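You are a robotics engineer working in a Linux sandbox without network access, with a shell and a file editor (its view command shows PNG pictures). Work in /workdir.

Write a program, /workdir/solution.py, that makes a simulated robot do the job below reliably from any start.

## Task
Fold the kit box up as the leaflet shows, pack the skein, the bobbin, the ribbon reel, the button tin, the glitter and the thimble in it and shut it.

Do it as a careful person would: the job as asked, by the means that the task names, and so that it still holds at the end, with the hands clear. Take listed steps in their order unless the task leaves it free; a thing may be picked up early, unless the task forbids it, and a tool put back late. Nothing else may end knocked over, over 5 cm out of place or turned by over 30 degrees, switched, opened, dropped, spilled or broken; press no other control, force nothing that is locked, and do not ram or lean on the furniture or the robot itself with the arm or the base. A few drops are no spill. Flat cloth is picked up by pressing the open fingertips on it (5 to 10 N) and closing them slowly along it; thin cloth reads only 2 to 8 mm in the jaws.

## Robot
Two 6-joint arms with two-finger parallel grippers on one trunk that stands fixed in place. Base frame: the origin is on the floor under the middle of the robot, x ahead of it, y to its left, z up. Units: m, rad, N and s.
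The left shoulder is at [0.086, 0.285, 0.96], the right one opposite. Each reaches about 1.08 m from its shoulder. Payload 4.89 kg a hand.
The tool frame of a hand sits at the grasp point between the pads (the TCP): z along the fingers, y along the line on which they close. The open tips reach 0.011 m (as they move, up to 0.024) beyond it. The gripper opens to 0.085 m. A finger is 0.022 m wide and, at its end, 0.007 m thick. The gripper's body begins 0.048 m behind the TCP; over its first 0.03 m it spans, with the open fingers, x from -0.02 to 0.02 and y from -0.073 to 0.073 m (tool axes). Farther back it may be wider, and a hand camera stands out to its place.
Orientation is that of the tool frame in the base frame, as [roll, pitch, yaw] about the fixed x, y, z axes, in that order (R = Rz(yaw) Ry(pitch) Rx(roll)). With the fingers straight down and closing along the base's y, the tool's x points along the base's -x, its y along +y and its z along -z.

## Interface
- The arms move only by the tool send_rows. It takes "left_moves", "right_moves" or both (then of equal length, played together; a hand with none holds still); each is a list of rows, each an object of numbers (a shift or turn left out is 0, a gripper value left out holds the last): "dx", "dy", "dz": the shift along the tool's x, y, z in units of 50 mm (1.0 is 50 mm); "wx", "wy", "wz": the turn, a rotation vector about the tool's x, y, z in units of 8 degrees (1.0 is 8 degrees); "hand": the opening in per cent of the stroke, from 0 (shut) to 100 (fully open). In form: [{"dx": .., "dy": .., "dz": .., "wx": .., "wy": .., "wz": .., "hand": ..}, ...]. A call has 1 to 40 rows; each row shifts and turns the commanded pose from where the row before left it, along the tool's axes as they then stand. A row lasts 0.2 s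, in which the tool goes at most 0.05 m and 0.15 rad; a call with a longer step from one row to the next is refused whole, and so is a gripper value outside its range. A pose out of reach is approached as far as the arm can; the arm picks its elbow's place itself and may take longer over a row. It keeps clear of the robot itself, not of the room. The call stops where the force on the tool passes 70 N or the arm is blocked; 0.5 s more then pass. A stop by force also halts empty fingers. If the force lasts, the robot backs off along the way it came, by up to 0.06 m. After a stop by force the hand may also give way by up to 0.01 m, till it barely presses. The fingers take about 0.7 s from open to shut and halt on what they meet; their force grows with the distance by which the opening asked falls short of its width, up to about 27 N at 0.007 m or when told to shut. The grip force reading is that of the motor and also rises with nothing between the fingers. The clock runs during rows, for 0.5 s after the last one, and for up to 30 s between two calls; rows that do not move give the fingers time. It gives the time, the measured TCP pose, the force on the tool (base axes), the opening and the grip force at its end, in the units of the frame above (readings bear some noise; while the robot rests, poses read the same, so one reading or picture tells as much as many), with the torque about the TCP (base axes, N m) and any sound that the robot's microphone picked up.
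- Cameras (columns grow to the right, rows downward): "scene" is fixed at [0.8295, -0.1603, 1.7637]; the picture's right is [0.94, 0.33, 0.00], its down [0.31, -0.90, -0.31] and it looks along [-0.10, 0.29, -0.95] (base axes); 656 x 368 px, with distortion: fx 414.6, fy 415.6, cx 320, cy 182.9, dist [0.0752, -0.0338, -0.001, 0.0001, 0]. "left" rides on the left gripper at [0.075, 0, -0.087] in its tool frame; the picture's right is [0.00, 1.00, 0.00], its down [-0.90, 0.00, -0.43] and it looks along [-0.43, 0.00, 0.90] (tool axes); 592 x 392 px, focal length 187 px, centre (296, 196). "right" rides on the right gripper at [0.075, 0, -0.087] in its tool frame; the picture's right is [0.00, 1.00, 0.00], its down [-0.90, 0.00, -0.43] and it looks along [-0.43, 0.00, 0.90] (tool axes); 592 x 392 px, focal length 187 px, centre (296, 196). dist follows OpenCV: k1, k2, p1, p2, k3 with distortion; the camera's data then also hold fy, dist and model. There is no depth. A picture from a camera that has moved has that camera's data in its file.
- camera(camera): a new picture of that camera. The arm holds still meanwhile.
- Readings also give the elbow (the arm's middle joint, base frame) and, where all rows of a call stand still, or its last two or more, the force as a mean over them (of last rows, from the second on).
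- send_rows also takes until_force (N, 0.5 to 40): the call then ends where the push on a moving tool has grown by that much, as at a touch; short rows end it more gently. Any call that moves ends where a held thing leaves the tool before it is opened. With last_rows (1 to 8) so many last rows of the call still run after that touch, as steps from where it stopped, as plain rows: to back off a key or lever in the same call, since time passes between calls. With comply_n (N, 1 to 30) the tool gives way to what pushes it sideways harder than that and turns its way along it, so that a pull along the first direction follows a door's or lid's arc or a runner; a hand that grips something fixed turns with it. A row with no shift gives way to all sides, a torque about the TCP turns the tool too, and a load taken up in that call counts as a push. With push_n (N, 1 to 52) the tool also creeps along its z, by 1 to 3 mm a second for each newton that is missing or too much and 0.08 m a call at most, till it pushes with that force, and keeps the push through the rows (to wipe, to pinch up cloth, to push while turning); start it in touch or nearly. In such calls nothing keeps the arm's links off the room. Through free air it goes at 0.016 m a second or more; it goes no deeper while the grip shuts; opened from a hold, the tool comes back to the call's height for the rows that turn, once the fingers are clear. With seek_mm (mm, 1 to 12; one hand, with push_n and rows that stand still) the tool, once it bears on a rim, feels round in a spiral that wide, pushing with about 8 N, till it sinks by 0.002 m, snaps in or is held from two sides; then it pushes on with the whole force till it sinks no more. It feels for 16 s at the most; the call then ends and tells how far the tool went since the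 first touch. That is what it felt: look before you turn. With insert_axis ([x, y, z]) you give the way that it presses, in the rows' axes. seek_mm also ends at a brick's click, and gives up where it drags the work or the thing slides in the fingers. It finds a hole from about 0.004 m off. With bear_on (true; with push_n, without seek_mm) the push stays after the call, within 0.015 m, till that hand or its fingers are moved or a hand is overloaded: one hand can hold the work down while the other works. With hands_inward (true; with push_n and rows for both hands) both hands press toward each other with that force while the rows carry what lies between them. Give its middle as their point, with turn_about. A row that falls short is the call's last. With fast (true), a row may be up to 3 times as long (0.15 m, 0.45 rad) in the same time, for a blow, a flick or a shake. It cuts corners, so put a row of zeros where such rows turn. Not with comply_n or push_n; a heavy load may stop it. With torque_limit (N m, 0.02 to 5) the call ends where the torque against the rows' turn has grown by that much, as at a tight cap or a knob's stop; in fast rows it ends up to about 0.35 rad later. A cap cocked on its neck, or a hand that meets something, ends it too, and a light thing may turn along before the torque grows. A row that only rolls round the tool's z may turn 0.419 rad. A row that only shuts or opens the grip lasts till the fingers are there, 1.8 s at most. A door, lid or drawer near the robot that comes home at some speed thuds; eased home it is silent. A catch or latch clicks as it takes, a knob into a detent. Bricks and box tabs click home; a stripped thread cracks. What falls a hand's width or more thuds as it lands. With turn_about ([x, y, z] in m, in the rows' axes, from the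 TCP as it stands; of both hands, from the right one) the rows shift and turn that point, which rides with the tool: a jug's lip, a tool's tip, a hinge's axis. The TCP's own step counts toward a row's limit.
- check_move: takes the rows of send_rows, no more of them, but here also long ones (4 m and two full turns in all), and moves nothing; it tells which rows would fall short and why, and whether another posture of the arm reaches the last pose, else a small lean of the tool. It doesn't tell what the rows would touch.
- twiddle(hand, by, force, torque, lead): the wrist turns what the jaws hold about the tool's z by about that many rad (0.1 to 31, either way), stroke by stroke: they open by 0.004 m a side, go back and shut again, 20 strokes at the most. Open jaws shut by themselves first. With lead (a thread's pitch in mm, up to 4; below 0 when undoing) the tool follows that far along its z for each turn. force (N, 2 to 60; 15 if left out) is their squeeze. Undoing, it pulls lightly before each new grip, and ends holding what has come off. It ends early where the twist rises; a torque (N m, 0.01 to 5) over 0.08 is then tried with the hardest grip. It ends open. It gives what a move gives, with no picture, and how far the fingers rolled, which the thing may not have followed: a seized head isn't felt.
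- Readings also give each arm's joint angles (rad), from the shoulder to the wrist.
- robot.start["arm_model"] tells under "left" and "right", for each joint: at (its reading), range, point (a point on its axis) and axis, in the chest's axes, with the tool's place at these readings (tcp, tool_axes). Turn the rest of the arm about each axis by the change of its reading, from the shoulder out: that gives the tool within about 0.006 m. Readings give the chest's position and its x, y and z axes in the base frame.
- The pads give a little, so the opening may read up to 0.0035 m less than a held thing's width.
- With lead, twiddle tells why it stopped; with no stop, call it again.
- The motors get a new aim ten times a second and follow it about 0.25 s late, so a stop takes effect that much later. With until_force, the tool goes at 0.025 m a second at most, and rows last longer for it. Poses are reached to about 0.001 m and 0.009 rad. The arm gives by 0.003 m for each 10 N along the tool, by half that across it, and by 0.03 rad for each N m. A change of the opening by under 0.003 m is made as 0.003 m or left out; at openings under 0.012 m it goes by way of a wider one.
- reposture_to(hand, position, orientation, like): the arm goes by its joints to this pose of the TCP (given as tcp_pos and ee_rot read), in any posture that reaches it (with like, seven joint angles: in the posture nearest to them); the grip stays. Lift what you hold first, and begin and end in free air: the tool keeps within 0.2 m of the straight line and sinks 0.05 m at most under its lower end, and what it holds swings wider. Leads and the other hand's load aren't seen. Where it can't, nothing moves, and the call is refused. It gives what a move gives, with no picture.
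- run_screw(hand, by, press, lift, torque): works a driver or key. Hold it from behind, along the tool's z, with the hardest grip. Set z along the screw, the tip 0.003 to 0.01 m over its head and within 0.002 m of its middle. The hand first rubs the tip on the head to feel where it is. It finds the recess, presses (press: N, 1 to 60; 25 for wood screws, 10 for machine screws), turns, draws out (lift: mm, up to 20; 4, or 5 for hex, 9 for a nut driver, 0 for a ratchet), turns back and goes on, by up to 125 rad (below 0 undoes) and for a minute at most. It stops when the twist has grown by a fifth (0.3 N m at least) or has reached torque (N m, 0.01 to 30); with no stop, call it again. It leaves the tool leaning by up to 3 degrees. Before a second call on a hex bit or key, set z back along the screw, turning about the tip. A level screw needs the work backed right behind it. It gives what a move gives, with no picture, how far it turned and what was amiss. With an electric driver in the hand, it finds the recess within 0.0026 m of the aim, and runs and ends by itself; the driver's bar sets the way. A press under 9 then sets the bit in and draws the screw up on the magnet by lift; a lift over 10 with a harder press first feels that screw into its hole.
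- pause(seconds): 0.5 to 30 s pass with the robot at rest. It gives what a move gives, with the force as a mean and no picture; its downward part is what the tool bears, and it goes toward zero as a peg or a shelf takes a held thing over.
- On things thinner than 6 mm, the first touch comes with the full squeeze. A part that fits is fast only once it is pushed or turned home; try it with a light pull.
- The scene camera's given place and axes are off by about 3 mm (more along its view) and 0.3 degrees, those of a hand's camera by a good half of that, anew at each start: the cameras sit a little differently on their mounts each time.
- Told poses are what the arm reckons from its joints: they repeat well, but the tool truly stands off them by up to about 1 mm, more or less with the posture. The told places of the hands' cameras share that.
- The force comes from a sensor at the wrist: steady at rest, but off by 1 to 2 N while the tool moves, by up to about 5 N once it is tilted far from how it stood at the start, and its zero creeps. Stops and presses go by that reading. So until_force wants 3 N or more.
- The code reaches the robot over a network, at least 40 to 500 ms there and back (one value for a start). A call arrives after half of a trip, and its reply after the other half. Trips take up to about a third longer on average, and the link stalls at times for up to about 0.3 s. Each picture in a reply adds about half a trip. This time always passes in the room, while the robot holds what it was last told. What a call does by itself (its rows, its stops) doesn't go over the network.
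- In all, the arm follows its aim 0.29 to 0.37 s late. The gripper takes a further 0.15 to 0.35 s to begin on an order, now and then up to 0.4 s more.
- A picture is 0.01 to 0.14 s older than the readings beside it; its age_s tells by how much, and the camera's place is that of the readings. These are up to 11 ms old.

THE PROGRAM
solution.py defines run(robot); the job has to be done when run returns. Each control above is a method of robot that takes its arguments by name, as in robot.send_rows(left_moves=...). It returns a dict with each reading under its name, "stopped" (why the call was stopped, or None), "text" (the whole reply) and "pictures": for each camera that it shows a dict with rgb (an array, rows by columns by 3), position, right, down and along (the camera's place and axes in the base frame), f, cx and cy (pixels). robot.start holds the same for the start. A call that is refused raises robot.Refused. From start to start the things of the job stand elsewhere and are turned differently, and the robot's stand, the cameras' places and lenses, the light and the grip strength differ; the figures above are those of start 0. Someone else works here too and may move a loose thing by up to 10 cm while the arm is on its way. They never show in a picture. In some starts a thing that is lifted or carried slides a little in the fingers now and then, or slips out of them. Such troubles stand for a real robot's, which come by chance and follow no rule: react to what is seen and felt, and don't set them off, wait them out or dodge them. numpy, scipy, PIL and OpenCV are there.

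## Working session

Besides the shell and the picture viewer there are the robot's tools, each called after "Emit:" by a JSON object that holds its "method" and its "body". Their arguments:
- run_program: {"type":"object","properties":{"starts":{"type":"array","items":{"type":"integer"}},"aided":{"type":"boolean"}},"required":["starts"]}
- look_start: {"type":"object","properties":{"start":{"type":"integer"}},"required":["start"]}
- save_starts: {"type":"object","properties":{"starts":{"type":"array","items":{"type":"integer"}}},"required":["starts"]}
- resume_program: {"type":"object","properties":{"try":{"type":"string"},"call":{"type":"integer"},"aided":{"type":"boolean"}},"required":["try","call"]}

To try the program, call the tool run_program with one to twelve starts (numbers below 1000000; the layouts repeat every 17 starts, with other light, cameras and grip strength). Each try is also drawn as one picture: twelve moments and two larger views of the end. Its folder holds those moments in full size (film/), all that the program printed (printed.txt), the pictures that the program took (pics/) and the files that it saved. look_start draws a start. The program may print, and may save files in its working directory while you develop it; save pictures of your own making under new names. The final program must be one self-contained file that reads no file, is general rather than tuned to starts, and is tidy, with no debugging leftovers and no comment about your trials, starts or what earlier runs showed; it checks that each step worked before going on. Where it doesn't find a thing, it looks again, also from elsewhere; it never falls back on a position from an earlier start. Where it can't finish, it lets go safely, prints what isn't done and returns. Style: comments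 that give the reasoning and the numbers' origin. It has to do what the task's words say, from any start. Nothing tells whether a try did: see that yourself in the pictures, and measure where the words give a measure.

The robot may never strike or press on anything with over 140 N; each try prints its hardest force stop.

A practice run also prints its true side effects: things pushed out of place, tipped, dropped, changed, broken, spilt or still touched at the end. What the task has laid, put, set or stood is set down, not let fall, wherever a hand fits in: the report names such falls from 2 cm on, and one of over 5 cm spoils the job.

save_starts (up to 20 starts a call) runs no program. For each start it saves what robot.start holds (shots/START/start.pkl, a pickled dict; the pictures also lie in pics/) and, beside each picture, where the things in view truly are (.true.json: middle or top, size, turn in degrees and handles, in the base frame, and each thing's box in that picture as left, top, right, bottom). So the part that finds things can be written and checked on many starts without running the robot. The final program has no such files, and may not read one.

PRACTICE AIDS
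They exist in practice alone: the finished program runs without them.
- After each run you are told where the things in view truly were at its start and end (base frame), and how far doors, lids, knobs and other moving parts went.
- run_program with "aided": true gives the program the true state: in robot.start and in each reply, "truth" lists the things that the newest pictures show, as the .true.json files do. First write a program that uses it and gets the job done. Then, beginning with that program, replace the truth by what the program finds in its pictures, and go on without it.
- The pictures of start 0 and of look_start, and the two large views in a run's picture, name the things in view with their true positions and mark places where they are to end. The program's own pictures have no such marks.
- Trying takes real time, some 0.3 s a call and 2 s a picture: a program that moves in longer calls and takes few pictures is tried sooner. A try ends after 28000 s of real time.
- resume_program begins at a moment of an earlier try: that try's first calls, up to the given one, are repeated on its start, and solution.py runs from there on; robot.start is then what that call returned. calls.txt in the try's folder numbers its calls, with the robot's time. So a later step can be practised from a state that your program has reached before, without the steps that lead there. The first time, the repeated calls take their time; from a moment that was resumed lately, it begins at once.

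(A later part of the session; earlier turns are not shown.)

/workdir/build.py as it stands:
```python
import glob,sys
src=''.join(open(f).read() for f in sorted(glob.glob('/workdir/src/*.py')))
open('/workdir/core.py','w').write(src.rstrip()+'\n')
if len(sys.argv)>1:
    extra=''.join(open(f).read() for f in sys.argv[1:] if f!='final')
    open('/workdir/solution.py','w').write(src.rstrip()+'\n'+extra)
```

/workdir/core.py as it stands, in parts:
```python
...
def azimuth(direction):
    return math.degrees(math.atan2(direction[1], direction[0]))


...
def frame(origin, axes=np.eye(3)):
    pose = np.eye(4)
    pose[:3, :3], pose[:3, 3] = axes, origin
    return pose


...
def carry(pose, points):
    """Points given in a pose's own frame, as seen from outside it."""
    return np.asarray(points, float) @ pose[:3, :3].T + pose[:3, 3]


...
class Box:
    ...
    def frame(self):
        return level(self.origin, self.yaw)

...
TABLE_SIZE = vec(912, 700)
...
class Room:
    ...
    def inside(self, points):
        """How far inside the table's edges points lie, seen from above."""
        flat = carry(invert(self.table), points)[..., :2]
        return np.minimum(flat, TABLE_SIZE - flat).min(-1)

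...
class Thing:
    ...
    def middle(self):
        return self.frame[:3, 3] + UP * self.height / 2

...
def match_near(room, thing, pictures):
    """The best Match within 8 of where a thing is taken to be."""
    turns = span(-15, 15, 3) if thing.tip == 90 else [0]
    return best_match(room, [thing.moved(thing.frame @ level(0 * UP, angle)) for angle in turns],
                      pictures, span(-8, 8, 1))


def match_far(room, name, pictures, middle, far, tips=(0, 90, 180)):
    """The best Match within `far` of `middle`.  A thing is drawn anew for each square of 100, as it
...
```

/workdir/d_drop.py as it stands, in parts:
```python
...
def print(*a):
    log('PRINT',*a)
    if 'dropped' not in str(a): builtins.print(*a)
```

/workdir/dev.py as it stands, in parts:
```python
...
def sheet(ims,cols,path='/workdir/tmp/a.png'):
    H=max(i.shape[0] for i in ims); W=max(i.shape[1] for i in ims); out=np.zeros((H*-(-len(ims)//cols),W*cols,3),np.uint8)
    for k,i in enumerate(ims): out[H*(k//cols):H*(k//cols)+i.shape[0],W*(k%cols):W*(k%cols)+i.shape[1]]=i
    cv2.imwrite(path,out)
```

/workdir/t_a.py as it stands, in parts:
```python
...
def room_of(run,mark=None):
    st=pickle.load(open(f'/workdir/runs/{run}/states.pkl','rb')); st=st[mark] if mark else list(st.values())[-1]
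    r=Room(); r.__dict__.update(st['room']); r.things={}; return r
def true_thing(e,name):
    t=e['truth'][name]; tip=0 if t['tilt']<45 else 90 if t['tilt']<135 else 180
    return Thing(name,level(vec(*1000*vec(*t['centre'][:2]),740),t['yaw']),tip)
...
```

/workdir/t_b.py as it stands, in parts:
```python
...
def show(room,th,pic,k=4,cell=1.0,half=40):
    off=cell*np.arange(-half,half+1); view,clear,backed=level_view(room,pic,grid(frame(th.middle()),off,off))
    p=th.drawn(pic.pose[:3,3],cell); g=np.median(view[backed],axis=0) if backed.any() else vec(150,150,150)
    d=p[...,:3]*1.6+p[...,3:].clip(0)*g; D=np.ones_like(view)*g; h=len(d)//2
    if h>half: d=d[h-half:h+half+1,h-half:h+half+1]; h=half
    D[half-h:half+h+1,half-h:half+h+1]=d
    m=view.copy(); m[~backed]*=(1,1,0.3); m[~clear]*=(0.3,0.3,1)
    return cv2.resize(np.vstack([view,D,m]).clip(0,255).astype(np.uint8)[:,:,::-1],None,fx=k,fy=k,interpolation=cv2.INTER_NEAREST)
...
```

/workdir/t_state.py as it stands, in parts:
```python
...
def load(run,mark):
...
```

```bash
cd /workdir; cat src/k_steps.py src/l_shut.py src/m_job.py
```

```text
# ---------------------------------------------------------------------------------------------
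# The ways of doing each fold
# ---------------------------------------------------------------------------------------------

def plan_bend(job, name):
    """The pin stands nearly in line with the push, or the blank would turn about it.  For the
    flap it stands well onto the lid, or the lid would rise instead."""
    _, crease, out, _ = PANELS[name]
    kind, along = name.split()[-1], np.cross(UP, out)
    depths = {'side': (126, 150, 100), 'wing': (109, 135, 87), 'flap': (96, 115, 130)}[kind]
    spots = [(abs(off) / 40 + i / 5, *(crease - depth * out + off * along)[:2])
             for i, depth in enumerate(depths) for off in (-25, 0, 25)]
    variants = [(abs(off) / 40 + abs(lean) / 3, (side, name, off, camera, lean))
                for side in OTHER for off in (0, -20, 20) for camera in (0, 180)
                for lean in (0, -8, 8)]
    shapes = [job.box.bent({name: angle}) for angle in (45, 90, 135, 165)]
    return job.plan(bend, variants, pins(job, spots), shapes)


def plan_ear(job, name):
    end, hand = np.sign(PANELS[name][1][:2])
    spots = [(abs(u + 30) / 100 + abs(v + 20) / 100, end * u, hand * v)
             for u in (-70, -30, 10) for v in (-50, -20, 10)]
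    variants = [(abs(cos(camera)), (side, name, camera))
                for side in OTHER for camera in range(0, 360, 45)]
    shapes = [job.box.bent({name: angle}) for angle in (-40, 45, 90, 135, 165)]
    return job.plan(bend_ear, variants, pins(job, spots), shapes)


def plan_two(job, first, second, stands, shapes):
    """A step that one hand begins while the other pins the box, and that both finish."""
    ways = [job.plan(second, [(0, (side, hand))]) for side in OTHER for hand in HANDED]
    way = job.plan(first, [(way.cost, way.arguments) for way in ways if way], stands, shapes)
    return way and way._replace(sequel=second)


def plan_front(job, name):
    spots = [(abs(u + 35) / 100, u, v) for u in (-35, -70, -120) for v in (-35, 0, 35)]
    shapes = [job.box.bent({'front wall': 90, 'wall top': 90})]
    rolled = job.box.angle['wall top'] + job.box.angle['inner wall']
    scripts = (raise_front, roll) if rolled < 65 else (catch_front, roll_again)
    return plan_two(job, *scripts, pins(job, spots), shapes)


def plan_back(job, name):
    spots = [(0, u, v) for u in (0, 30) for v in (-35, 0, 35)]
    variants = [(abs(slant - 40) / 20, (side, hand, camera, slant)) for side in OTHER
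                for hand in HANDED for camera in (0, 180) for slant in (25, 40, 55)]
    shapes = [job.box.bent({'back wall': angle}) for angle in (45, 75, 95)]
    return job.plan(raise_back, variants, pins(job, spots), shapes)


def plan_shut(job, name):
    # The pin bears on the middle of the front wall's top, as the floor is taken up by now.
    stands, away = [], 45 * UP + 45 * heading(job.box.yaw)
    for hand, toward, lean in itertools.product(HANDED, (75, 55, 30, 0), (30, 45)):
        axes = tool(hand * toward, hand * toward, lean)
        edge = vec(84, hand * 35, 54.5)
        stands.append(Stand(0, job.box.pose(edge, axes, TIP + PAD_X * U), 18, away))
    shapes = [job.box.bent(AJAR)]
    return plan_two(job, lower_lid, tuck, lambda side: stands, shapes)


def plan_drag(job, goal):
    variants = [(abs(along) / 60 + abs(lean) / 20, (side, goal, hand, along, camera, lean))
                for hand in HANDED if abs(job.box.angle[f'{HANDED[hand]} side'] - 90) < 25
                for side in OTHER for along in (-45, -25, 0, 25, 45) for camera in (0, 180)
                for lean in (0, -20, 20)]
    shapes = [job.box.moved(pose) for pose in between(job.box.frame, goal, 4)]
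    return job.plan(drag, variants, job.parking, shapes)


# A fold: how it is planned, the angles that it leaves, and the least angle that will do for each
# panel that is looked at afterwards.
Fold = collections.namedtuple('Fold', 'plan angles least')


def leaflet_folds():
    """The folds in the leaflet's order."""
    folds = {}
    for hand in (RIGHT, LEFT):
        # Bending a side far over presses its ears on the floor, which leaves them bent outward.
        side, ears = f'{hand} side', (f'{hand} front ear', f'{hand} back ear')
        folds[side] = Fold(plan_bend, {side: 90, **dict.fromkeys(ears, -40)},
                           {side: 82, **dict.fromkeys(ears, -90)})
    for ear in (f'{hand} {end} ear' for end in ('front', 'back') for hand in (RIGHT, LEFT)):
        folds[ear] = Fold(plan_ear, {ear: 90}, {ear: 80})
    folds['front wall'] = Fold(plan_front, dict.fromkeys(LOCKED, 89.5), {'front wall': 80})
    for wing in ('right wing', 'left wing'):
        folds[wing] = Fold(plan_bend, {wing: 90}, {wing: 84})
    folds['flap'] = Fold(plan_bend, {'flap': 70}, {'flap': 52})
    folds['back wall'] = Fold(plan_back, {'back wall': 32, 'lid': 1}, {'back wall': 18})
    folds['lid'] = Fold(plan_shut, {'back wall': 90, 'lid': 91, 'flap': 90}, {'back wall': 80})
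    return folds


FOLDS = leaflet_folds()


# ---------------------------------------------------------------------------------------------
# Where the box is best worked on
# ---------------------------------------------------------------------------------------------

# Runs of folds that are best done in one place, and the (x, y, yaw) where to begin the search for
# it: there the arms' model has most room for them.
STAGES = [(list(FOLDS)[:7], [(600, 100, 0)]),
          (list(FOLDS)[7:11], [(670, 100, 10), (660, 250, -35)]),
          (list(FOLDS)[11:], [(540, 150, 40), (640, 0, -30)])]


def forecast(job, pose, names):
    """The cost of these folds with the box at a pose; infinite if one cannot be done there."""
    trial, total = job.twin(), 0
    trial.place_box(job.box.moved(pose))
    states = {}
    for name in names:
        states[name], trial.room.box = trial.box, trial.box.bent(FOLDS[name].angles)
    # The late folds are the most demanding, so they are asked first.
    for name in reversed(names):
        trial.room.box = states[name]
        way = FOLDS[name].plan(trial, name)
        if way is None:
            return np.inf
        total += max(way.cost - 4, 0)     # up to 4 is what any fold may cost in a good place
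    return total


def free_places(job):
    """Level frames to which the box can be slid without sweeping anything or leaving the table."""
    box, room = job.box, job.room
    rim = np.vstack([carry(pose, np.insert(EDGES[name][0][::4], 2, 0, axis=1))
                     for name, pose in box.moved(np.eye(4)).panel_frames().items()
                     if name != 'wall top' and name != 'floor'])
    solids = room.fixed_solids() + [thing.solid() for thing in room.things.values()
                                    if not is_packed(job, thing)]
    # While the lid is flat, the pin needs the table under it and under the floor.  Later the box
    # has to stand on the table with room to spare, as the raised lid's weight hangs out behind.
    borne = ([(u, v, 0) for u in (-280, 65) for v in (-70, 70)] if box.angle['back wall'] < 15
             else [(u, v, 0) for u in (-100, 95) for v in (-100, 100)])

    def gaps(poses):
        points = rim @ poses[:, :3, :3].transpose(0, 2, 1) + poses[:, None, :3, 3]
        return np.array([solid.distance(points).min() for solid in solids])

    need = np.minimum(gaps(box.frame[None]) - 3, 15)
    within_reach = range(460, 760, 30), range(-200, 360, 25), range(-60, 61, 10)
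    for x, y, yaw in itertools.product(*within_reach):
        pose = level(vec(x, y, room.top), yaw)
        far, angle = apart(box.frame, pose)
        if far < 260 and room.inside(carry(pose, borne)).min() > 5:
            way = between(box.frame, pose, math.ceil((far + 6 * angle) / 20) + 1)
            yield pose, lambda way=way: (gaps(way[-1:]) > need).all() and (gaps(way) > need).all()


def best_move(job, names):
    """A planned drag to where these folds go well, or None if it is best to stay."""
    def scaled(x, y, yaw):
        return vec(x / 50, y / 90, yaw / 20)

    spots = next(spots for stage, spots in STAGES if names[-1] in stage)
    best = (forecast(job, job.box.frame, names) - 2, None)
    if best[0] <= 0:
        return None
    places = list(free_places(job))
    points = np.reshape([scaled(*pose[:2, 3], azimuth(pose[:3, 0])) for pose, _ in places], (-1, 3))
    rank = np.min([norm(points - scaled(*spot)) for spot in spots], axis=0)
    rank += 0.3 * norm(points - scaled(*job.box.origin[:2], job.box.yaw))
    budget = 40
    while budget > 0 and best[0] > 1 and rank.min(initial=np.inf) < np.inf:
        i = rank.argmin()
        rank[i], (pose, is_free) = np.inf, places[i]
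        if is_free():
            cost = forecast(job, pose, names)
            way = plan_drag(job, pose) if cost < best[0] else None
            best = (cost, way) if way else best
            # Try somewhere else next, and not for long once there is a place that will do.
            rank += 1.5 * np.exp(-norm(points - points[i]) ** 2)
            budget -= 1 if best[0] == np.inf else 4
    return best[1]


# ---------------------------------------------------------------------------------------------
# Shutting the lid
# ---------------------------------------------------------------------------------------------

LID_CREASE = vec(-HALF_U, 0, 53)    # once the back wall stands
AJAR = {'back wall': 88, 'lid': 48}  # as far as the lid goes while the other hand pins the box


def on_lid(job, hand, slope, off=vec(0, 0, 0)):
    """The pose of the shut hand that holds the lid down at a slope, near its free end.  It works
    left (`hand` 1) or right (-1) of the middle, and leans that way to make room for the other."""
    lean = min((90 - slope) * 0.45, 22)
    point = swung(LID_CREASE + hand * 50 * V, U, 140, slope, 1.5 + PAD_X * sin(lean))
    return job.box.pose(point + off, tool(hand * 90, hand * 90, lean), TIP + hand * 7 * V)


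def lower_lid(job, side, hand):
    """Push the back wall up from behind, and the lid over."""
    def at(point):
        return job.box.pose(point + hand * 50 * V, tool(hand * 90), TIP + hand * 7 * V)

    job.hands.travel({side: (at(vec(-310, 0, 220)), 0)})
    track = [at(vec(-310, 0, 75))]
    track += [at(swung(vec(-HALF_U, 0, CARD / 2), -U, 216, angle) - 22 * UP)
              for angle in span(30, 90, 6)]
    track += [on_lid(job, hand, slope) for slope in (84, 76, 66, 56, 48, 41)]
    job.hands.go(side, *track, step=20, touch='card', shapes=())
    job.box.angle.update(AJAR)


def tuck(job, side, hand):
    """Take the lid over with the other hand, fold the flap in behind the front wall and press the
    lid down, while the first hand stands behind the box."""
    hands, other, how = job.hands, OTHER[side], dict(touch='card', shapes=(), close=True)
    crease = LID_CREASE - hand * 25 * V

    def straddling(slope, lower, rise=0):
        # One open finger lies on the lid, 42 from its corner, and the other at `lower`.
        upper = swung(crease, U, LID - 42, slope, 1.5)
        u, _, z = lower - upper
        opening, slant = math.hypot(u, z), math.degrees(math.atan2(-z, u))
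        return job.box.pose((upper + lower) / 2 + rise * UP, tool(-hand * 90, 0, slant),
                            reach(opening) * UP), opening

    def on_flap(slope, angle, rise=0, depth=23):
        corner = swung(crease, U, LID, slope)
        return straddling(slope, swung(corner, U, depth, slope - angle, 1.5), rise)

    def behind(u, z):
        return job.box.pose(vec(u, crease[1], z), tool(180, 180, 15), reach(70) * UP), 70

    flap = job.box.angle['flap']
    hands.travel({side: (on_lid(job, hand, 41), 0), other: on_flap(28, flap, 75)},
                 touch='card', shapes=())
    hands.go(side, on_lid(job, hand, 35), on_lid(job, hand, 29), step=8, **how)
    job.box.angle['lid'] = 60
    glance(job)
    hands.go(other, on_flap(28, flap, 25), on_flap(28, flap, 10), on_flap(28, flap),
             on_flap(25, flap + 3), on_flap(22, flap + 7), **how)
    hands.go(side, on_lid(job, hand, 29, vec(-10, hand * 10, 25)),
             job.box.pose(vec(-60, hand * 80, 130), tool(hand * 135, hand * 120, 15)),
             behind(-125, 90), **how)
    hands.go(side, behind(-112, 38), behind(-97, 38), step=10, **how)
    hands.go(other, *[on_flap(*way) for way in ((20, 84), (19, 92), (18, 98), (18, 104), (15, 104),
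                                                (12, 104), (9, 104, 0, 20))], **how)
    hands.go(other, *[straddling(slope, vec(u, crease[1], z)) for slope, u, z
                      in ((6, 84, 60), (3, 90, 59), (0, 94, 58), (-1.5, 94, 57))], **how)
    hands.wait(5)
    hands.nudge(other, 10 * UP, step=3, **how)
    hands.nudge(other, 60 * UP, **how)
    hands.go(side, behind(-122, 38), behind(-142, 100), step=10, **how)


# ---------------------------------------------------------------------------------------------
# The job
# ---------------------------------------------------------------------------------------------

def retreat(job, height=125):
    """Let go of the card, and draw both hands back along their fingers, which takes them apart."""
    hands = job.hands
    for side in sorted(OTHER, key=lambda side: -hands.pose[side][2, 3]):
        try:
            if 1.5 < hands.width(side) < 12:
                hands.grip(side, 30)
            rise = job.room.top + height - carry(hands.pose[side], TIP)[2]
            back = -hands.pose[side][:3, 2]
            if rise > 0:
                first = shifted(hands.pose[side], min(rise, 70) * back / max(back[2], 0.7))
                hands.go(side, first, shifted(first, max(rise - 70, 0) * UP), step=15)
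        except Trouble as trouble:
            print(f'Could not lift the {side} hand: {trouble}')


def prepare(job, plan, *wanted):
    """Plan a step and bring the hands to its start; again if anything proves to be elsewhere.  The
    step is about the `wanted` thing, or else about the box."""
    def places():
        return [job.box.frame, *(job.room.things[name].frame for name in SIZES)]

    for _ in range(5):
        way, planned = plan(), places()
        if way is None:
            raise NoWay('the arms have no way to do it')
        job.begin(way)
        pictures = [job.picture(side) for side in (way.arguments[:1] if wanted else OTHER)]
        if not wanted:
            look(job, pictures=pictures)
        check_things(job, pictures, wanted)
        far, angles = np.transpose(list(map(apart, planned, places())))
        if far.max() < 6 and angles[0] < 2 and angles.max() < 7:
            way.stand.follow(job.box.frame @ invert(planned[0]))
            job.begin(way)
            return way
    raise Trouble('things do not stay put')


def play(job, way):
    """Do a planned fold, with the other hand pinning the box."""
    hands, stand, pinning = job.hands, way.stand, OTHER[way.arguments[0]]
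    hands.go(pinning, shifted(stand.pose, 6 * UP))
    # Leaning fingers give as much again as the arm does.
    hands.nudge(pinning, -(6 + 1.25 * stand.force / hands.STIFFNESS) * UP, step=9)
    hands.press(pinning, -UP, stand.force, 8)
    way.script(job, *way.arguments)
    hands.go(pinning, shifted(stand.pose, 4 * UP), stand.above, step=20)
    if way.sequel:
        way.sequel(job, *way.arguments)


def fold(job, name):
    """Make a fold and see that it has taken; if not, again, harder and further."""
    plan, angles, least = FOLDS[name]
    for job.failures in range(5):
        try:
            if plan(job, name) is None:
                make_room(job, [name])
            play(job, prepare(job, lambda: plan(job, name)))
            job.box.angle.update(angles)
        except Trouble as trouble:
            print(f'The {name} gave trouble: {trouble}')
            retreat(job)
        look(job, list(least))
        short = max(angle - job.box.angle[panel] for panel, angle in least.items())
        if short <= 0:
            job.failures = 0
            if name == 'front wall':
                job.box.angle.update(angles)    # it stands only when locked, and all is square then
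            return
        print(f'The {name} is {short:.0f} degrees short')
    raise Trouble(f'the {name} could not be folded')


def make_room(job, names):
    """Slide the box to where these folds can be done, unless they can be done where it is."""
    way = best_move(job, names)
    if way is not None:
        goal = way.arguments[1]
        way = prepare(job, lambda: plan_drag(job, goal))
        drag(job, *way.arguments)
        look(job)


def recover(job):
    """After trouble with a thing: unless the hand still carries it, open and raise the hand."""
    if job.load is None:
        return
    hands, (side, thing, grasp) = job.hands, job.load
    hands.wait(1)
    under = hands.pose[side] @ invert(grasp)
    if hands.holds(side) and under[2, 3] > job.room.top + 8:
        return
    hands.grip(side, max(hands.opening[side], thing.width + 8))
    job.load = None
    job.room.things[thing.name] = thing.moved(level(vec(*under[:2, 3], job.room.top),
                                                    azimuth(under[:3, 0])))
    hands.nudge(side, max(job.room.top + 75 - carry(hands.pose[side], TIP)[2], 1) * UP, step=15)


def pack(job, name):
    """Put a thing in the box, unless it is there, and see that it lies there."""
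    for _ in range(10):
        if job.load is None and is_packed(job, job.room.things[name]):
            return
        try:
            if job.load is None:
                way = prepare(job, lambda: plan_pack(job, name), name)
                if way.script is rake:
                    rake(job, *way.arguments)
                    find(job, name)
                    continue
                take(job, *way.arguments[:3])
            # The box is loose too: it is looked at before the way to it, and from right over it.
            if not glance(job):
                look(job)
            way, planned = plan_pack(job, name), job.box.frame
            job.begin(way)
            side, goal = way.arguments
            bring(job, goal)
            glance(job, [side])
            if max(apart(planned, job.box.frame)) > 8:
                raise Trouble('the box has been moved')
            put(job, goal)
        except Trouble as trouble:
            print(f'The {name} gave trouble: {trouble}')
            recover(job)
        if job.load is None:
            find(job, name)
    # Against a wall no finger fits beside it, but it is in the box all the same.
    if job.load or not is_packed(job, job.room.things[name], 20):
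        raise Trouble(f'the {name} could not be packed')


def count_contents(job):
    """See all six in the box at once, and pack again what is not."""
    for _ in range(3):
        pictures = job.views(job.box.origin, 250)
        look(job, pictures=pictures)
        check_things(job, pictures, SIZES)
        strays = [name for name in SIZES if not is_packed(job, job.room.things[name], 20)]
        if not strays:
            return
        for name in strays:
            pack(job, name)
    raise Trouble('things do not stay in the box')


def shut(job):
    """Shut the lid, and see that it stays shut."""
    for _ in range(4):
        try:
            make_room(job, ['lid'])
            play(job, prepare(job, lambda: plan_shut(job, 'lid')))
        except Trouble as trouble:
            print(f'The lid gave trouble: {trouble}')
        retreat(job, 250)       # over a lid that springs up again
        look_at_lid(job)
        gap = 180 - job.box.angle['back wall'] - job.box.angle['lid']
        if gap < 6 and job.box.angle['back wall'] > 80:
            return
        print(f'The lid stands {gap:.0f} degrees open')
        if gap > 60:
            count_contents(job)
            for name in SIZES:
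                pack(job, name)     # something may be in its way
    raise Trouble('the lid could not be shut')


def let_go(job):
    """Set down what a hand holds, on a free place or else right there, and lift the hands."""
    try:
        way = job.load and plan_deliver(job, places_on_table)
        if way:
            job.begin(way)
            deliver(job, *way.arguments)
        elif job.load:
            side, thing, grasp = job.load
            height = (job.hands.pose[side] @ invert(grasp))[2, 3] - job.room.top
            job.hands.nudge(side, -height * UP, step=5, until_force=4)
            job.hands.grip(side, thing.width + 8)
    except Trouble as trouble:
        print(f'Could not set it down: {trouble}')
    retreat(job, 200)


def steps():
    """The job in order: what each step is for, and its function and arguments."""
    yield 'find the blank and the six things', lambda job: find_all(job, survey(job)), ()
    # The blank can be slid only by a side that stands, and has to be done with before the lid.
    first, *walls = STAGES[0][0]
    for names in ([first], walls, STAGES[1][0]):
        if names != [first]:
            yield f'make room for the {names[0]}', make_room, [names]
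        for name in names:
            yield f'fold the {name}', fold, [name]
    for name in SIZES:
        yield f'pack the {name}', pack, [name]
    yield 'count the contents', count_contents, ()
    yield 'shut the lid', shut, ()


def run(robot):
    job, to_do = Job(robot), list(steps())
    try:
        while to_do:
            _, step, arguments = to_do[0]
            step(job, *arguments)
            del to_do[0]
        print('The box is folded, packed and shut.')
    except Exception as trouble:    # whatever it is, the hands have to end clear
        print(f'Stopped: {trouble}.')
        print('Not done: ' + ', '.join(purpose for purpose, *_ in to_do) + '.')
        let_go(job)
```

```bash
cd /workdir; sed -n 150,210p runs/078_start62/log.txt | cut -c1-200; cat d_log.py; cat t_a.py t_b.py recs.py t_state.py
```

```text
66   pic left true@[-0.9  0.2] -0.4 tilt0
    begin 2.5 look_from ['left', ''] least 14 
67 t222 L[ 49.7 273.7 150.3] F[0. 1. 1.] w85.0  
    off l [ 1.2  0.1 -1.7] [-0.2 -0.1 -0. ]
68   pic left true@[-0.9  0.2] -0.4 tilt0
      near ribbon reel 90 0.02/2.0 2
      near ribbon reel 0 0.07/2.0 2
      near ribbon reel 90 0.19/2.0 2
      near ribbon reel 180 0.07/2.0 2
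    begin 0.3 look_from ['left', ''] least 85 
69 t226 L[218.9 118.2 137.8] F[-1.  0. -0.] w85.0  
    off l [ 0.4 -1.2 -1.2] [ 0.1  0.  -0.1]
70   pic left true@[-0.9  0.2] -0.4 tilt0
      near ribbon reel 0 0.13/2.0 3
      near ribbon reel 90 0.19/2.0 3
      near ribbon reel 180 0.17/1.0 3
      near ribbon reel 0 0.26/1.0 2
      near ribbon reel 90 0.21/0.5 2
      near ribbon reel 180 0.30/1.0 2
    begin 2.2 look_from ['left', ''] least 85 
71 t234 L[ 356.1 -130.4  134.4] F[ 1.  0. -1.] w85.0  
    off l [-0.3 -2.   0.2] [ 0.  -0.  -0.1]
72   pic left true@[-0.9  0.2] -0.4 tilt0
      near ribbon reel 0 0.66/1.0 3
      near ribbon reel 180 0.23/1.0 3
    begin 0.2 look_from ['left', ''] least 85 
73 t239 L[ 311.1 -197.4  138.6] F[-0. -0.  0.] w85.0  
    off l [-0.8 -2.   0.1] [-0.4 -0.2 -0.2]
74   pic left true@[-0.9  0.2] -0.4 tilt0
    begin 0.1 look_from ['left', ''] least 85 
75 t242 L[ 312.2 -194.7  138.8] F[-1. -0. -0.] w85.0  
    off l [-0.2 -2.3  0.3] [ 0.  -0.1 -0.1]
76   pic left true@[-0.9  0.2] -0.4 tilt0
      near ribbon reel 0 0.66/2.0 2
      near ribbon reel 0 0.66/2.0 2
      near ribbon reel 180 0.36/2.0 2
    found ribbon reel [892.  236.7] tip 0 yaw 0 inbox [ 309.9 -193.4]  err 0
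    begin 2.0 look_from ['right', ''] least 85 
77 t250 L[-151.5 -239.5  315.9] F[ 0.  0. -1.] w85.0  
    off l [-1.3  0.4 -0.1] [-0.3 -0.2 -0.2]
78 t253 R[-377.9    7.5  149.1] F[-1. -0.  0.] w85.0  
    off r [-0.7  1.  -0.4] [-0.  -0.1  0.2]
79   pic right true@[-0.9  0.2] -0.4 tilt0
    begin 1.6 look_from ['right', ''] least 85 
80 t263 R[-377.7    7.3  148.9] F[ 1. -0. -0.] w85.0  
    off r [-0.4  0.9 -0.6] [-0.1  0.2  0. ]
81   pic right true@[-0.9  0.2] -0.4 tilt0
    begin 0.5 look_from ['right', ''] least 85 
82 t273 R[-377.7    7.4  149. ] F[-1. -0.  0.] w85.0  
    off r [-0.4  0.9 -0.5] [0.1 0.2 0.1]
83   pic right true@[-0.9  0.2] -0.4 tilt0
    begin 1.4 look_from ['right', ''] least 85 
84 t279 R[-596.9 -194.4  280.9] F[ 0.  0. -0.] w85.0  
85 t280   
===== FINDFAIL button tin {'name': 'button tin', 'centre': [0.799, 0.21, 0.75], 'size': [0.042, 0.042, 0.021], 'yaw': -106.0, 'tilt': 0, 'foot_top_z': [0.74, 0.761]}
      near glitter 0 0.80/5.2 12
      near thimble 0 0.63/5.6 12
===== find the blank and the six things call 85
    begin 1.2 bend ['right', 'right side', 0, 0, 0] least 79 (array([ 0., 34.,  7.]), [0.32, -0.19, -0.93])
86 t290 L[-0.  34.3 75.8] F[ 1. -0.  1.] w0.0  
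    off l [ 0.  -0.2 -1.3] [ 0.  -0.  -0.3]


# ---- development harness (not part of the final program) ----
import pickle,traceback,base64,builtins,time
np.set_printoptions(suppress=True,precision=1,linewidth=200)
REC=[]; NCALL=[0]; JOB=[None]; STATES={}; TRUTH={}
def log(*a):
    with open('log.txt','a') as f: builtins.print(*a,file=f)
_call=RealHands.call
def _logged(self,control,**kw):
    r=_call(self,control,**kw); NCALL[0]+=1
    if control=='camera':
        tt=r.get('truth') or []; tt=tt.get('things',tt) if isinstance(tt,dict) else tt
        TRUTH.clear(); TRUTH.update({t['name']:t for t in tt})
        REC.append(dict({k:v for k,v in {**self.reply,**r}.items() if k not in('arm_model','pictures')},n=NCALL[0],box=box_state(self.room.box),mounts=copy.deepcopy(JOB[0].mounts),
            pictures={c:{k:v for k,v in s.items() if k!='rgb'} for c,s in r['pictures'].items()}))
        log(NCALL[0],'  pic',kw['camera'],true_line(self.room.box))
    else:
        ex=[l[:170] for l in r['text'].split('\n') if l and not l.startswith(('left','right','chest','time_s')) and 'as much as was asked' not in l and 'stops so far' not in l]
        out=[]
        for s in OTHER:
            if s+'_moves' in kw or norm(self.force(s))>3:
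                p=carry(self.measured(s),TIP); f=self.force(s); b=self.room.box
                if b is not None: p=carry(invert(b.frame),p); f=f@b.frame[:3,:3]
                out.append(f"{s[0].upper() if s+'_moves' in kw else s[0]}{p.round(1)} F{f.round(0)} w{self.width(s):.1f}"+(f" g{r[s+'_grip_force']:.0f}" if self.width(s)>1.5 and r[s+'_grip_force']>1 else ''))
        log(NCALL[0],'t%.0f'%r['time_s'],' '.join(out),('STOP '+str(r['stopped'])[:75]) if r['stopped'] else '',ex or '')
    return r
RealHands.call=_logged
def box_state(b): return None if b is None else (b.origin.copy(),b.yaw,dict(b.angle))
TNAME={'right side':'left side','left side':'right side','right front ear':'left front ear','left front ear':'right front ear','right back ear':'left back ear','left back ear':'right back ear','right wing':'left lid wing','left wing':'right lid wing','flap':'lid flap'}
def short(n): return ''.join(w[0] for w in n.split()) if ' ' in n else n
def true_line(b):
    if not TRUTH or b is None: return ''
    out=[]
    if 'kit box' in TRUTH:
        t=TRUTH['kit box']; out.append(f"true@{carry(invert(b.frame),1000*vec(*t['centre']))[:2]} {wrap(t['yaw']-90-b.yaw):.1f} tilt{t['tilt']}")
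    for n in PANELS:
        t=TRUTH.get('kit box '+TNAME.get(n,n))
        if t and 'now' in t and abs(t['now'])>1: out.append(f"{short(n)}={t['now']:.0f}")
    for n in SIZES:
        t=TRUTH.get(n)
        if t and (n not in LAST or norm(vec(*t['centre'])-LAST[n]['centre'])>0.004 or t['tilt']!=LAST[n]['tilt']):
            LAST[n]=t; log('    TRUE',n,1000*vec(*t['centre']),'inbox',carry(invert(b.frame),1000*vec(*t['centre'])),'yaw',t['yaw'],'tilt',t['tilt'])
    return ' '.join(out)
LAST={}
def mark(name):
    j=JOB[0]; log('=====',name,'call',NCALL[0])
    st={k:v for k,v in j.__dict__.items() if k not in('hands','room','load')}
    room=dict(j.room.__dict__); room['box']=box_state(j.room.box); room['things']={n:dict(t.__dict__) for n,t in j.room.things.items()}
    STATES[name]=dict(n=NCALL[0],job=copy.deepcopy(st),room=copy.deepcopy(room),pose=dict(j.hands.pose),opening=dict(j.hands.opening),zero=dict(j.hands.zero))
    pickle.dump(STATES,open('states.pkl','wb')); pickle.dump(REC,open('rec.pkl','wb'))
def restore(robot,sts):
    extra='left_tcp_pos' not in robot.start
    class R:
        Refused=robot.Refused
        start=robot.pause(seconds=0.5) if extra else robot.start
        def __getattr__(s,k): return getattr(robot,k)
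    j=Job(R()); st=min(sts,key=lambda st:sum(sum(apart(st['pose'][s],j.hands.pose[s])) for s in OTHER)); JOB[0]=j; j.__dict__.update(st['job']); j.room.__dict__.update(st['room']); NCALL[0]=st['n']+extra
    o,y,a=st['room']['box']; j.room.box=Box(o,y); j.room.box.angle=a
    j.room.things={}
    for n,d in st['room']['things'].items(): t=Thing.__new__(Thing); t.__dict__.update(d); j.room.things[n]=t
    j.hands.pose,j.hands.opening,j.hands.zero=st['pose'],st['opening'],st['zero']
    return j
def guarded(f):
    def run(robot):
        try: f(robot)
        except Exception:
            log(traceback.format_exc()); builtins.print(traceback.format_exc()[-500:])
        pickle.dump(REC,open('rec.pkl','wb'))
    return run

NAMES=list(SIZES)
def est_line(b):
    return f"est@{b.origin.round(1)} {b.yaw:.1f} "+' '.join(f"{short(n)}={a:.0f}" for n,a in b.angle.items() if abs(a)>1)
_locate=locate
def locate(box,pictures,changed=()):
    b,sure=_locate(box,pictures,changed)
    log('    locate',len(pictures),'%.1f'%sure,[f'{x:.0f}/{y}' for x,y in [edge_tally(b,pictures,n) for n in [PANELS,*([n] for n in changed)]]],est_line(b),'|',true_line(b))
    return b,sure
_begin=Job.begin
def begin(self,way):
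    log('    begin %.1f'%way.cost,way.script.__name__,[a if not isinstance(a,np.ndarray) else '' for a in way.arguments],'least %.0f'%way.trial.least,(carry(invert(self.box.frame),carry(way.stand.pose,TIP)).round(),(way.stand.pose[:3,2]@self.box.frame[:3,:3]).round(2).tolist()) if way.stand and way.stand.force else '')
    _begin(self,way)
Job.begin=begin
def true_things(job):
    for n in NAMES:
        if n in TRUTH: job.room.things[n]=Thing(n,level(vec(*1000*vec(*TRUTH[n]['centre'][:2]),job.room.top),TRUTH[n]['yaw'] if n=='skein' else 0))

_follow=RealHands.follow
def follow(self,side,poses,opening):
    n=NCALL[0]; _follow(self,side,poses,opening)
    if NCALL[0]>n:
        m=self.measured(side); b=self.pose[side]
        log('    off',side[0],(m[:3,3]-b[:3,3]).round(1),Rotation.from_matrix(m[:3,:3]@b[:3,:3].T).as_rotvec(degrees=True).round(1))
RealHands.follow=follow
def snap(job,*cams):
    for c in cams or ('scene',): job.picture(c)

def print(*a): log('PRINT',*a); builtins.print(*a)
from dev import *
import recs,sys
def room_of(run,mark=None):
    st=pickle.load(open(f'/workdir/runs/{run}/states.pkl','rb')); st=st[mark] if mark else list(st.values())[-1]
    r=Room(); r.__dict__.update(st['room']); r.things={}; return r
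def true_thing(e,name):
    t=e['truth'][name]; tip=0 if t['tilt']<45 else 90 if t['tilt']<135 else 180
    return Thing(name,level(vec(*1000*vec(*t['centre'][:2]),740),t['yaw']),tip)
if __name__=='__main__':
    E=recs.load('074_start62'); room=Room(); room.box=E[8]['box']; pics=[e['pic'] for e in E[:9]]
    room.table=find_table(pics,room.box); room.leaflet=level(vec(618,640,740),0); print(room.table[:3,3],azimuth(room.table[:3,0]))
    for e in E[:16]:
        if 'button tin' not in e['truth']: continue
        th=true_thing(e,'button tin'); m=match_near(room,th,[e['pic']])
        print(e['n'],'%.2f/%.2f'%m[1:],m.thing.frame[:2,3]-th.frame[:2,3],room.inside(th.middle()))
    E=recs.load('074_start52'); room=room_of('074_start52')
    for e in [e for e in E if e['n']>=334][:7]:
        room.box=e['box']; th=true_thing(e,'button tin')
        m=match_far(room,'button tin',[e['pic']],th.middle(),50,[90])
        print(e['n'],'%.2f/%.2f'%m[1:],m.thing.frame[:2,3]-th.frame[:2,3],azimuth(m.thing.frame[:3,0]),e['truth']['button tin'])
from t_a import *
def show(room,th,pic,k=4,cell=1.0,half=40):
    off=cell*np.arange(-half,half+1); view,clear,backed=level_view(room,pic,grid(frame(th.middle()),off,off))
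    p=th.drawn(pic.pose[:3,3],cell); g=np.median(view[backed],axis=0) if backed.any() else vec(150,150,150)
    d=p[...,:3]*1.6+p[...,3:].clip(0)*g; D=np.ones_like(view)*g; h=len(d)//2
    if h>half: d=d[h-half:h+half+1,h-half:h+half+1]; h=half
    D[half-h:half+h+1,half-h:half+h+1]=d
    m=view.copy(); m[~backed]*=(1,1,0.3); m[~clear]*=(0.3,0.3,1)
    return cv2.resize(np.vstack([view,D,m]).clip(0,255).astype(np.uint8)[:,:,::-1],None,fx=k,fy=k,interpolation=cv2.INTER_NEAREST)
if __name__=='__main__':
    E=recs.load('074_start62'); room=Room(); room.box=E[8]['box']; pics=[e['pic'] for e in E[:9]]
    room.table=find_table(pics,room.box); room.leaflet=level(vec(618,640,740),0); ims=[]
    far=copy.copy(room); far.inside=lambda p: 100+0*p[...,0]
    for e in E[5:15]:
        th=true_thing(e,'button tin'); m=match_near(room,th,[e['pic']]); m2=match_near(far,th,[e['pic']])
        print(e['n'],'%.2f/%.2f'%m[1:],'%.2f/%.2f'%m2[1:]); ims.append(show(room,th,e['pic'],2))
    E=recs.load('074_start52'); room=room_of('074_start52')
    for e in [e for e in E if e['n']>=334][:7]:
        room.box=e['box']; th=true_thing(e,'button tin'); th=th.moved(th.frame@level(0*UP,90)); m=match_near(room,th,[e['pic']])
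        print(e['n'],'%.2f/%.2f'%m[1:]); ims.append(show(room,th,e['pic'],2))
    sheet(ims,10)
from dev import *
import re
def load(run):
    """list of dicts with pic, box (belief), truth"""
    run=glob.glob(f'/workdir/runs/{run}*')[0]; rec=pickle.load(open(run+'/rec.pkl','rb'))
    files=sorted(f[:-4] for f in glob.glob(run+'/pics/*.png') if '/000_' not in f)
    js=[json.load(open(f+'.json')) if __import__('os').path.exists(f+'.json') else None for f in files]
    out=[]; k=0
    for r in rec:
        cam,s=list(r['pictures'].items())[0]
        while k<len(files) and not (files[k].endswith(cam) and (cam=='scene' or np.allclose(js[k]['position'],s['position'],atol=2e-4))): k+=1
        if k>=len(files): break
        s=dict(s,rgb=cv2.imread(files[k]+'.png')[:,:,::-1].copy()); k+=1
        b=None
        if r['box']: b=Box(*r['box'][:2]); b.angle=dict(r['box'][2])
        tt=r.get('truth') or []; tt=tt.get('things',tt) if isinstance(tt,dict) else tt
        out.append(dict(n=r['n'],pic=Picture(s,cam,arms_of(r),copy.deepcopy(r['mounts'])),box=b,truth={t['name']:t for t in tt},file=files[k-1],r=r))
    return out
TNAME={'right side':'left side','left side':'right side','right front ear':'left front ear','left front ear':'right front ear','right back ear':'left back ear','left back ear':'right back ear','right wing':'left lid wing','left wing':'right lid wing','flap':'lid flap'}
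def true_box(e):
    b=e['box'].bent({}); t=e['truth']['kit box']; b.origin[:2]=1000*vec(*t['centre'][:2]); b.yaw=t['yaw']-90
    for n in PANELS:
        t=e['truth'].get('kit box '+TNAME.get(n,n))
        if t and 'now' in t: b.angle[n]=t['now']
    return b
# load a saved state offline: job=load(run,mark)
from dev import *
import core,pickle
from fake import Fake
def load(run,mark):
    st=pickle.load(open(f'/workdir/runs/{run}/states.pkl','rb'))[mark]
    j=Job(Fake(0)); j.__dict__.update(st['job']); j.room.__dict__.update(st['room'])
    o,y,a=st['room']['box']; j.room.box=Box(o,y); j.room.box.angle=a
    j.room.things={}
    for n,d in st['room']['things'].items(): t=Thing.__new__(Thing); t.__dict__.update(d); j.room.things[n]=t
    j.hands.pose,j.hands.opening,j.hands.zero=st['pose'],st['opening'],st['zero']
    return j
```

```bash
cd /workdir; sed -n 1,150p runs/078_start62/log.txt | cut -c1-160 | grep -v "off \|begin" | head -120; cat d_run.py; cat dev.py
```

```text
1 t1 L[ 506.2  585.5 1046.2] F[-0. -0. -0.] w85.0 R[ 560.7    5.8 1045.7] F[-0.  1.  0.] w85.0  
2 t7 L[ -9.1  44.6 148.5] F[ 1. -0. -0.] w85.0  
    TRUE skein [895. 345. 756.] inbox [334.3 -85.6  15.3] yaw 115.0 tilt 0
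    TRUE bobbin [790. 295. 753.] inbox [ 221.6 -113.9   12.3] yaw -52.0 tilt 0
    TRUE ribbon reel [892. 237. 749.] inbox [ 310.2 -190.9    8.3] yaw -12.0 tilt 0
    TRUE button tin [799. 210. 750.] inbox [ 213.7 -199.     9.3] yaw -106.0 tilt 0
    TRUE glitter [895. 527. 752.] inbox [370.1  92.9  11.3] yaw 159.0 tilt 0
    TRUE thimble [915. 421. 751.] inbox [368.9 -15.   10.3] yaw -44.0 tilt 0
3   pic left true@[-1.   2.1] -0.3 tilt0
4 t12 L[ -8.8 -44.1 148.7] F[-0.  1.  0.] w85.0  
5   pic left true@[-1.   2.1] -0.3 tilt0
6 t14 L[-91.   56.3 314.9] F[ 0. -1.  0.] w85.0  
7 t16 R[ -9.4 -44.8 149.3] F[-0. -1.  1.] w85.0  
8   pic right true@[-1.   2.1] -0.3 tilt0
9 t18 L[-237.9   86.   315.1] F[-1. -0. -0.] w85.0  
10 t22 R[-37.4  16.4 156.4] F[ 0.  1. -0.] w85.0  
11   pic right true@[-1.   2.1] -0.3 tilt0
12 t24 L[-307.9  -38.7  188.8] F[ 0. -0.  0.] w85.0  
13   pic left true@[-1.   2.1] -0.3 tilt0
14 t27 R[-30.4   0.4  89.7] F[ 0. -0.  0.] w0.0  
15 t28 R[-30.6   0.2   8.3] F[ 0. -1.  0.] w0.0  
16 t29 R[-30.8   0.3   5. ] F[-1. -0.  0.] w0.0  
17 t30 R[-30.6   0.3   1.1] F[-0. -0.  0.] w0.0  
18 t31 R[-30.6   0.4   0.7] F[-2. -1.  5.] w0.0  
19 t32 R[-30.6   0.4   0.6] F[-2. -2.  9.] w0.0  
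20 t33 R[-30.1   0.7  86.4] F[-0. -0. -1.] w0.0  
21 t42 L[ 200.7 -134.6  188.8] F[ 0.  1. -0.] w85.0  
22   pic left true@[-0.9  0.2] -0.4 tilt0
23 t45 R[-190.2 -435.5  315.9] F[-0. -0. -0.] w0.0  
24 t48 L[ 353.5 -164.8  188.6] F[-1. -0.  0.] w85.0  
25   pic left true@[-0.9  0.2] -0.4 tilt0
26 t51 L[204.1  45.3 188.8] F[ 1. -1. -0.] w85.0  
27   pic left true@[-0.9  0.2] -0.4 tilt0
28 t53 L[390.9  21.1 188.3] F[-0.  1.  0.] w85.0  
29   pic left true@[-0.9  0.2] -0.4 tilt0
      near skein 90 0.79/4.9 12
      near bobbin 0 0.88/5.3 12
30 t87 L[-151.2 -240.1  315.3] F[-0. -0.  0.] w85.0  
31 t92 R[-378.9   -2.1  148.4] F[ 0. -1.  0.] w85.0  
32   pic right true@[-0.9  0.2] -0.4 tilt0
33 t101 R[-379.    -2.3  148.8] F[-1.  0.  0.] w85.0  
34   pic right true@[-0.9  0.2] -0.4 tilt0
35 t111 R[-379.6   -1.8  148.3] F[ 1. -0. -0.] w85.0  
36   pic right true@[-0.9  0.2] -0.4 tilt0
37 t120 R[-283.2 -744.   335.7] F[-1.  0. -0.] w85.0  
38 t126 L[-116.1   79.6  334.9] F[-0. -0. -0.] w85.0  
39 t131 R[-256.4   -9.2  138.4] F[ 0. -0. -0.] w85.0  
40 t138 L[-121.1  -93.2  315.8] F[0. 1. 0.] w85.0  
41   pic right true@[-0.9  0.2] -0.4 tilt0
42 t147 L[-208.   204.3  142.9] F[-0. -1.  0.] w85.0  
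43 t148   
44 t149 L[-207.9  204.4  142.8] F[ 0. -0.  0.] w85.0  
45 t152 R[-337.5 -405.7  316. ] F[1. 1. 0.] w85.0  
46   pic left true@[-0.9  0.2] -0.4 tilt0
      near ribbon reel 0 0.03/1.9 3
      near ribbon reel 90 0.43/1.0 3
      near ribbon reel 180 0.03/2.0 3
47 t160 L[-83.3 291.9 137.8] F[-1. -1. -0.] w85.0  
48 t161   
49 t162 L[-89.9 297.4 134.2] F[-0. -1. -0.] w85.0  
50   pic left true@[-0.9  0.2] -0.4 tilt0
51 t168 L[-88.4 302.  135.6] F[-0.  1.  0.] w85.0  
52   pic left true@[-0.9  0.2] -0.4 tilt0
      near ribbon reel 90 0.20/2.0 2
      near ribbon reel 0 0.08/2.0 2
      near ribbon reel 90 0.21/2.0 2
      near ribbon reel 180 0.08/2.0 2
53 t173 L[-41.4 -53.1 139.2] F[-1.  0. -0.] w85.0  
54   pic left true@[-0.9  0.2] -0.4 tilt0
55 t180 L[  3.4 162.4 138.8] F[ 0. -0. -0.] w85.0  
56   pic left true@[-0.9  0.2] -0.4 tilt0
      near ribbon reel 0 0.13/1.0 3
      near ribbon reel 90 0.32/1.0 3
      near ribbon reel 180 0.12/1.0 3
57 t186 L[-113.9  275.9  147.4] F[0. 1. 0.] w85.0  
58   pic left true@[-0.9  0.2] -0.4 tilt0
59 t192 L[-82.5 291.3 151.3] F[-0.  0. -0.] w85.0  
60   pic left true@[-0.9  0.2] -0.4 tilt0
      near ribbon reel 90 0.16/2.0 2
      near ribbon reel 0 0.10/2.0 2
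      near ribbon reel 90 0.18/2.0 2
      near ribbon reel 180 0.19/2.0 2
61 t197 L[-167.8  421.7  137.8] F[-0. -0.  0.] w85.0  
62   pic left true@[-0.9  0.2] -0.4 tilt0
      near ribbon reel 0 0.17/1.1 3
      near ribbon reel 90 0.22/3.0 3
      near ribbon reel 180 0.18/1.1 3
63 t206 L[175.  -98.  138.9] F[ 0. -0.  0.] w85.0  
64   pic left true@[-0.9  0.2] -0.4 tilt0
      near ribbon reel 0 0.21/1.0 2
      near ribbon reel 90 0.59/0.9 2
      near ribbon reel 180 0.21/1.0 2
65 t216 L[-13.5 255.3 133.5] F[-0. -1. -1.] w85.0  
66   pic left true@[-0.9  0.2] -0.4 tilt0


_steps=steps
def steps():
    for purpose,step,args in _steps():
        def wrapped(job,*a,step=step,purpose=purpose):
            JOB[0]=job
            try: step(job,*a)
            except Exception:
                log(traceback.format_exc()); raise
            mark(purpose)
        yield purpose,wrapped,args
_find=find
def find(job,name):
    _find(job,name); t=job.room.things[name]; s=''
    if name in LAST: s=' err %.0f'%norm(t.frame[:2,3]-1000*vec(*LAST[name]['centre'][:2]))
    log('    found',name,t.frame[:2,3],'tip',t.tip,'yaw %.0f'%azimuth(t.frame[:3,0]),'inbox',carry(invert(job.box.frame),t.frame[:3,3])[:2],s)
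_near=match_near
def match_near(room,thing,pictures):
    m=_near(room,thing,pictures)
    if m.views>0.5: log('      near',thing.name,thing.tip,'%.2f/%.1f'%m[1:],len(pictures))
    return m
run=guarded(run)
from core import *
import core,json,pickle,glob,time,lay
np.set_printoptions(suppress=True,precision=2,linewidth=200)
def mounts0(): return {c:np.zeros(6) for c in (LEFT,RIGHT,'scene')}
def pose_of(d,h): return frame(np.array(d[h+'_tcp_pos'])*1000,Rotation.from_euler('xyz',d[h+'_ee_rot']).as_matrix())
def arms_of(d): return [Posture(h,pose_of(d,h)).spheres(min(85,d[h+'_width']*1000)) for h in (LEFT,RIGHT)]
def start_pics(i):
    d=pickle.load(open(f'/workdir/shots/{i}/start.pkl','rb')); m=mounts0()
    return [Picture(s,c,arms_of(d),m) for c,s in d['pictures'].items()]
def shot(prefix):
    c=json.load(open(prefix+'.json')); c['rgb']=cv2.imread(prefix+'.png')[:,:,::-1].copy(); return c
def draw(pic,box=None,k=2,mask=True):
    im=np.clip(pic.rgb,0,255).astype(np.uint8)[:,:,::-1].copy()
    if mask: im[pic.clear<0.5,0]=np.clip(im[pic.clear<0.5,0].astype(int)+70,0,255)
    im=cv2.resize(im,None,fx=k,fy=k,interpolation=cv2.INTER_CUBIC)
    if box is not None:
        n,pl,px,nr,ln=visible_edges(box,pic,PANELS); m=edge_misses(pic,px,nr,ln,2)
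        for p,mm in zip(px,m):
            cv2.circle(im,tuple(np.round(((p+0.5)*k-0.5)*8).astype(int).tolist()),8,(0,255,0) if abs(mm)<1 else (0,255,255) if abs(mm)<3 else (255,0,255),-1,cv2.LINE_AA,3)
    return im
def sheet(ims,cols,path='/workdir/tmp/a.png'):
    H=max(i.shape[0] for i in ims); W=max(i.shape[1] for i in ims); out=np.zeros((H*-(-len(ims)//cols),W*cols,3),np.uint8)
    for k,i in enumerate(ims): out[H*(k//cols):H*(k//cols)+i.shape[0],W*(k%cols):W*(k%cols)+i.shape[1]]=i
    cv2.imwrite(path,out)
```

```bash
cd /workdir; cat d_drop.py; cat > t_c.py <<'EOF'
from t_b import *
E=recs.load('078_start62'); room=room_of('078_start62','find the blank and the six things')
E=[e for e in E if e['n']<=29]
room.box=E[-1]['box']
print(room.table[:3,3],azimuth(room.table[:3,0]))
pics=[e['pic'] for e in E]
for e in E: e['pic'].mounts=E[-1]['pic'].mounts
ims=[]
for name in ('ribbon reel','button tin'):
    th=true_thing(E[0],name); print(name,'inside',room.inside(th.middle()))
    m=match_near(room,th,pics); print('all','%.2f/%.2f'%m[1:])
    for e in E:
        m=match_near(room,th,[e['pic']]); print(e['n'],'%.2f/%.2f'%m[1:],end='; '); ims.append(show(room,th,e['pic'],2))
    m=match_far(room,name,pics,carry(room.table,(*TABLE_SIZE/2,0)),550,tips=[0]); print('\nfar',m.thing.frame[:3,3],'%.2f/%.2f'%m[1:])
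sheet(ims,9)
EOF
export OMP_NUM_THREADS=1 OPENBLAS_NUM_THREADS=1; python build.py; python t_c.py
```

```text
DROPPED=set(); _bring=bring
def bring(job,goal):
    if not job.hands.live or job.load.thing.name in DROPPED or norm(goal[:2,3])>120: return _bring(job,goal)
    h=job.hands; side,thing,grasp=job.load; DROPPED.add(thing.name)
    rng=np.random.default_rng(int(abs(thing.frame[0,3])*100))
    def go(side,*poses,**how):
        del h.go
        poses=list(poses); d=np.array([norm(p[:2,3]-poses[-1][:2,3]) for p in poses])
        k=max(int(np.argmax(d<=rng.uniform(0,200))),2); poses=poses[:k+1]
        try:
            tilt=rng.uniform(0,35); R=turn(heading(rng.uniform(0,360)),tilt)
            p=poses[-1].copy(); p[:3,:3]=R@p[:3,:3]; p[2,3]+=tilt/3
            Hands(job.room,h.pose,h.opening).go(side,*poses[:-1],p,touch='things'); poses[-1]=p
        except NoWay: tilt=0
        w=thing.width+12; v=poses[-1][:3,3]-poses[-2][:3,3]; v[2]=0; v*=12/max(norm(v),1)
        h.go(side,*poses,(shifted(poses[-1],v),w),(shifted(poses[-1],2*v),w),(shifted(poses[-1],3*v),w),**how)
        log('===== dropped',thing.name,'tilt %.0f'%tilt)
        raise Trouble('dropped')
    h.go=go
    try: _bring(job,goal)
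    finally: h.__dict__.pop('go',None)
_find2=find
def find(job,name):
    try: _find2(job,name)
    except Trouble:
        log('===== FINDFAIL',name,LAST[name]); builtins.print('FINDFAIL',name); t=LAST[name]
        job.room.things[name]=Thing(name,level(vec(*1000*vec(*t['centre'][:2]),job.room.top),t['yaw']),0 if t['tilt']<45 else 90 if t['tilt']<135 else 180)
def print(*a):
    log('PRINT',*a)
    if 'dropped' not in str(a): builtins.print(*a)
[180.79 195.08 739.6 ] 0.021283571364568488
ribbon reel inside 41.65677548422789
all 0.62/1.83
3 0.00/0.00; 5 0.00/0.00; 8 0.00/0.00; 11 0.00/0.00; 13 0.00/0.00; 22 0.60/0.83; 25 0.58/1.00; 27 0.00/0.00; 29 0.00/0.00; 
far [178.66 287.25 739.6 ] 0.00/0.00
button tin inside 14.69132390719298
all 0.58/3.26
3 0.07/0.26; 5 0.00/0.00; 8 0.00/0.00; 11 0.18/0.53; 13 0.00/0.00; 22 0.61/0.97; 25 0.50/0.77; 27 0.34/0.54; 29 0.31/0.48; 
far [178.66 296.62 739.6 ] 0.00/0.00
```

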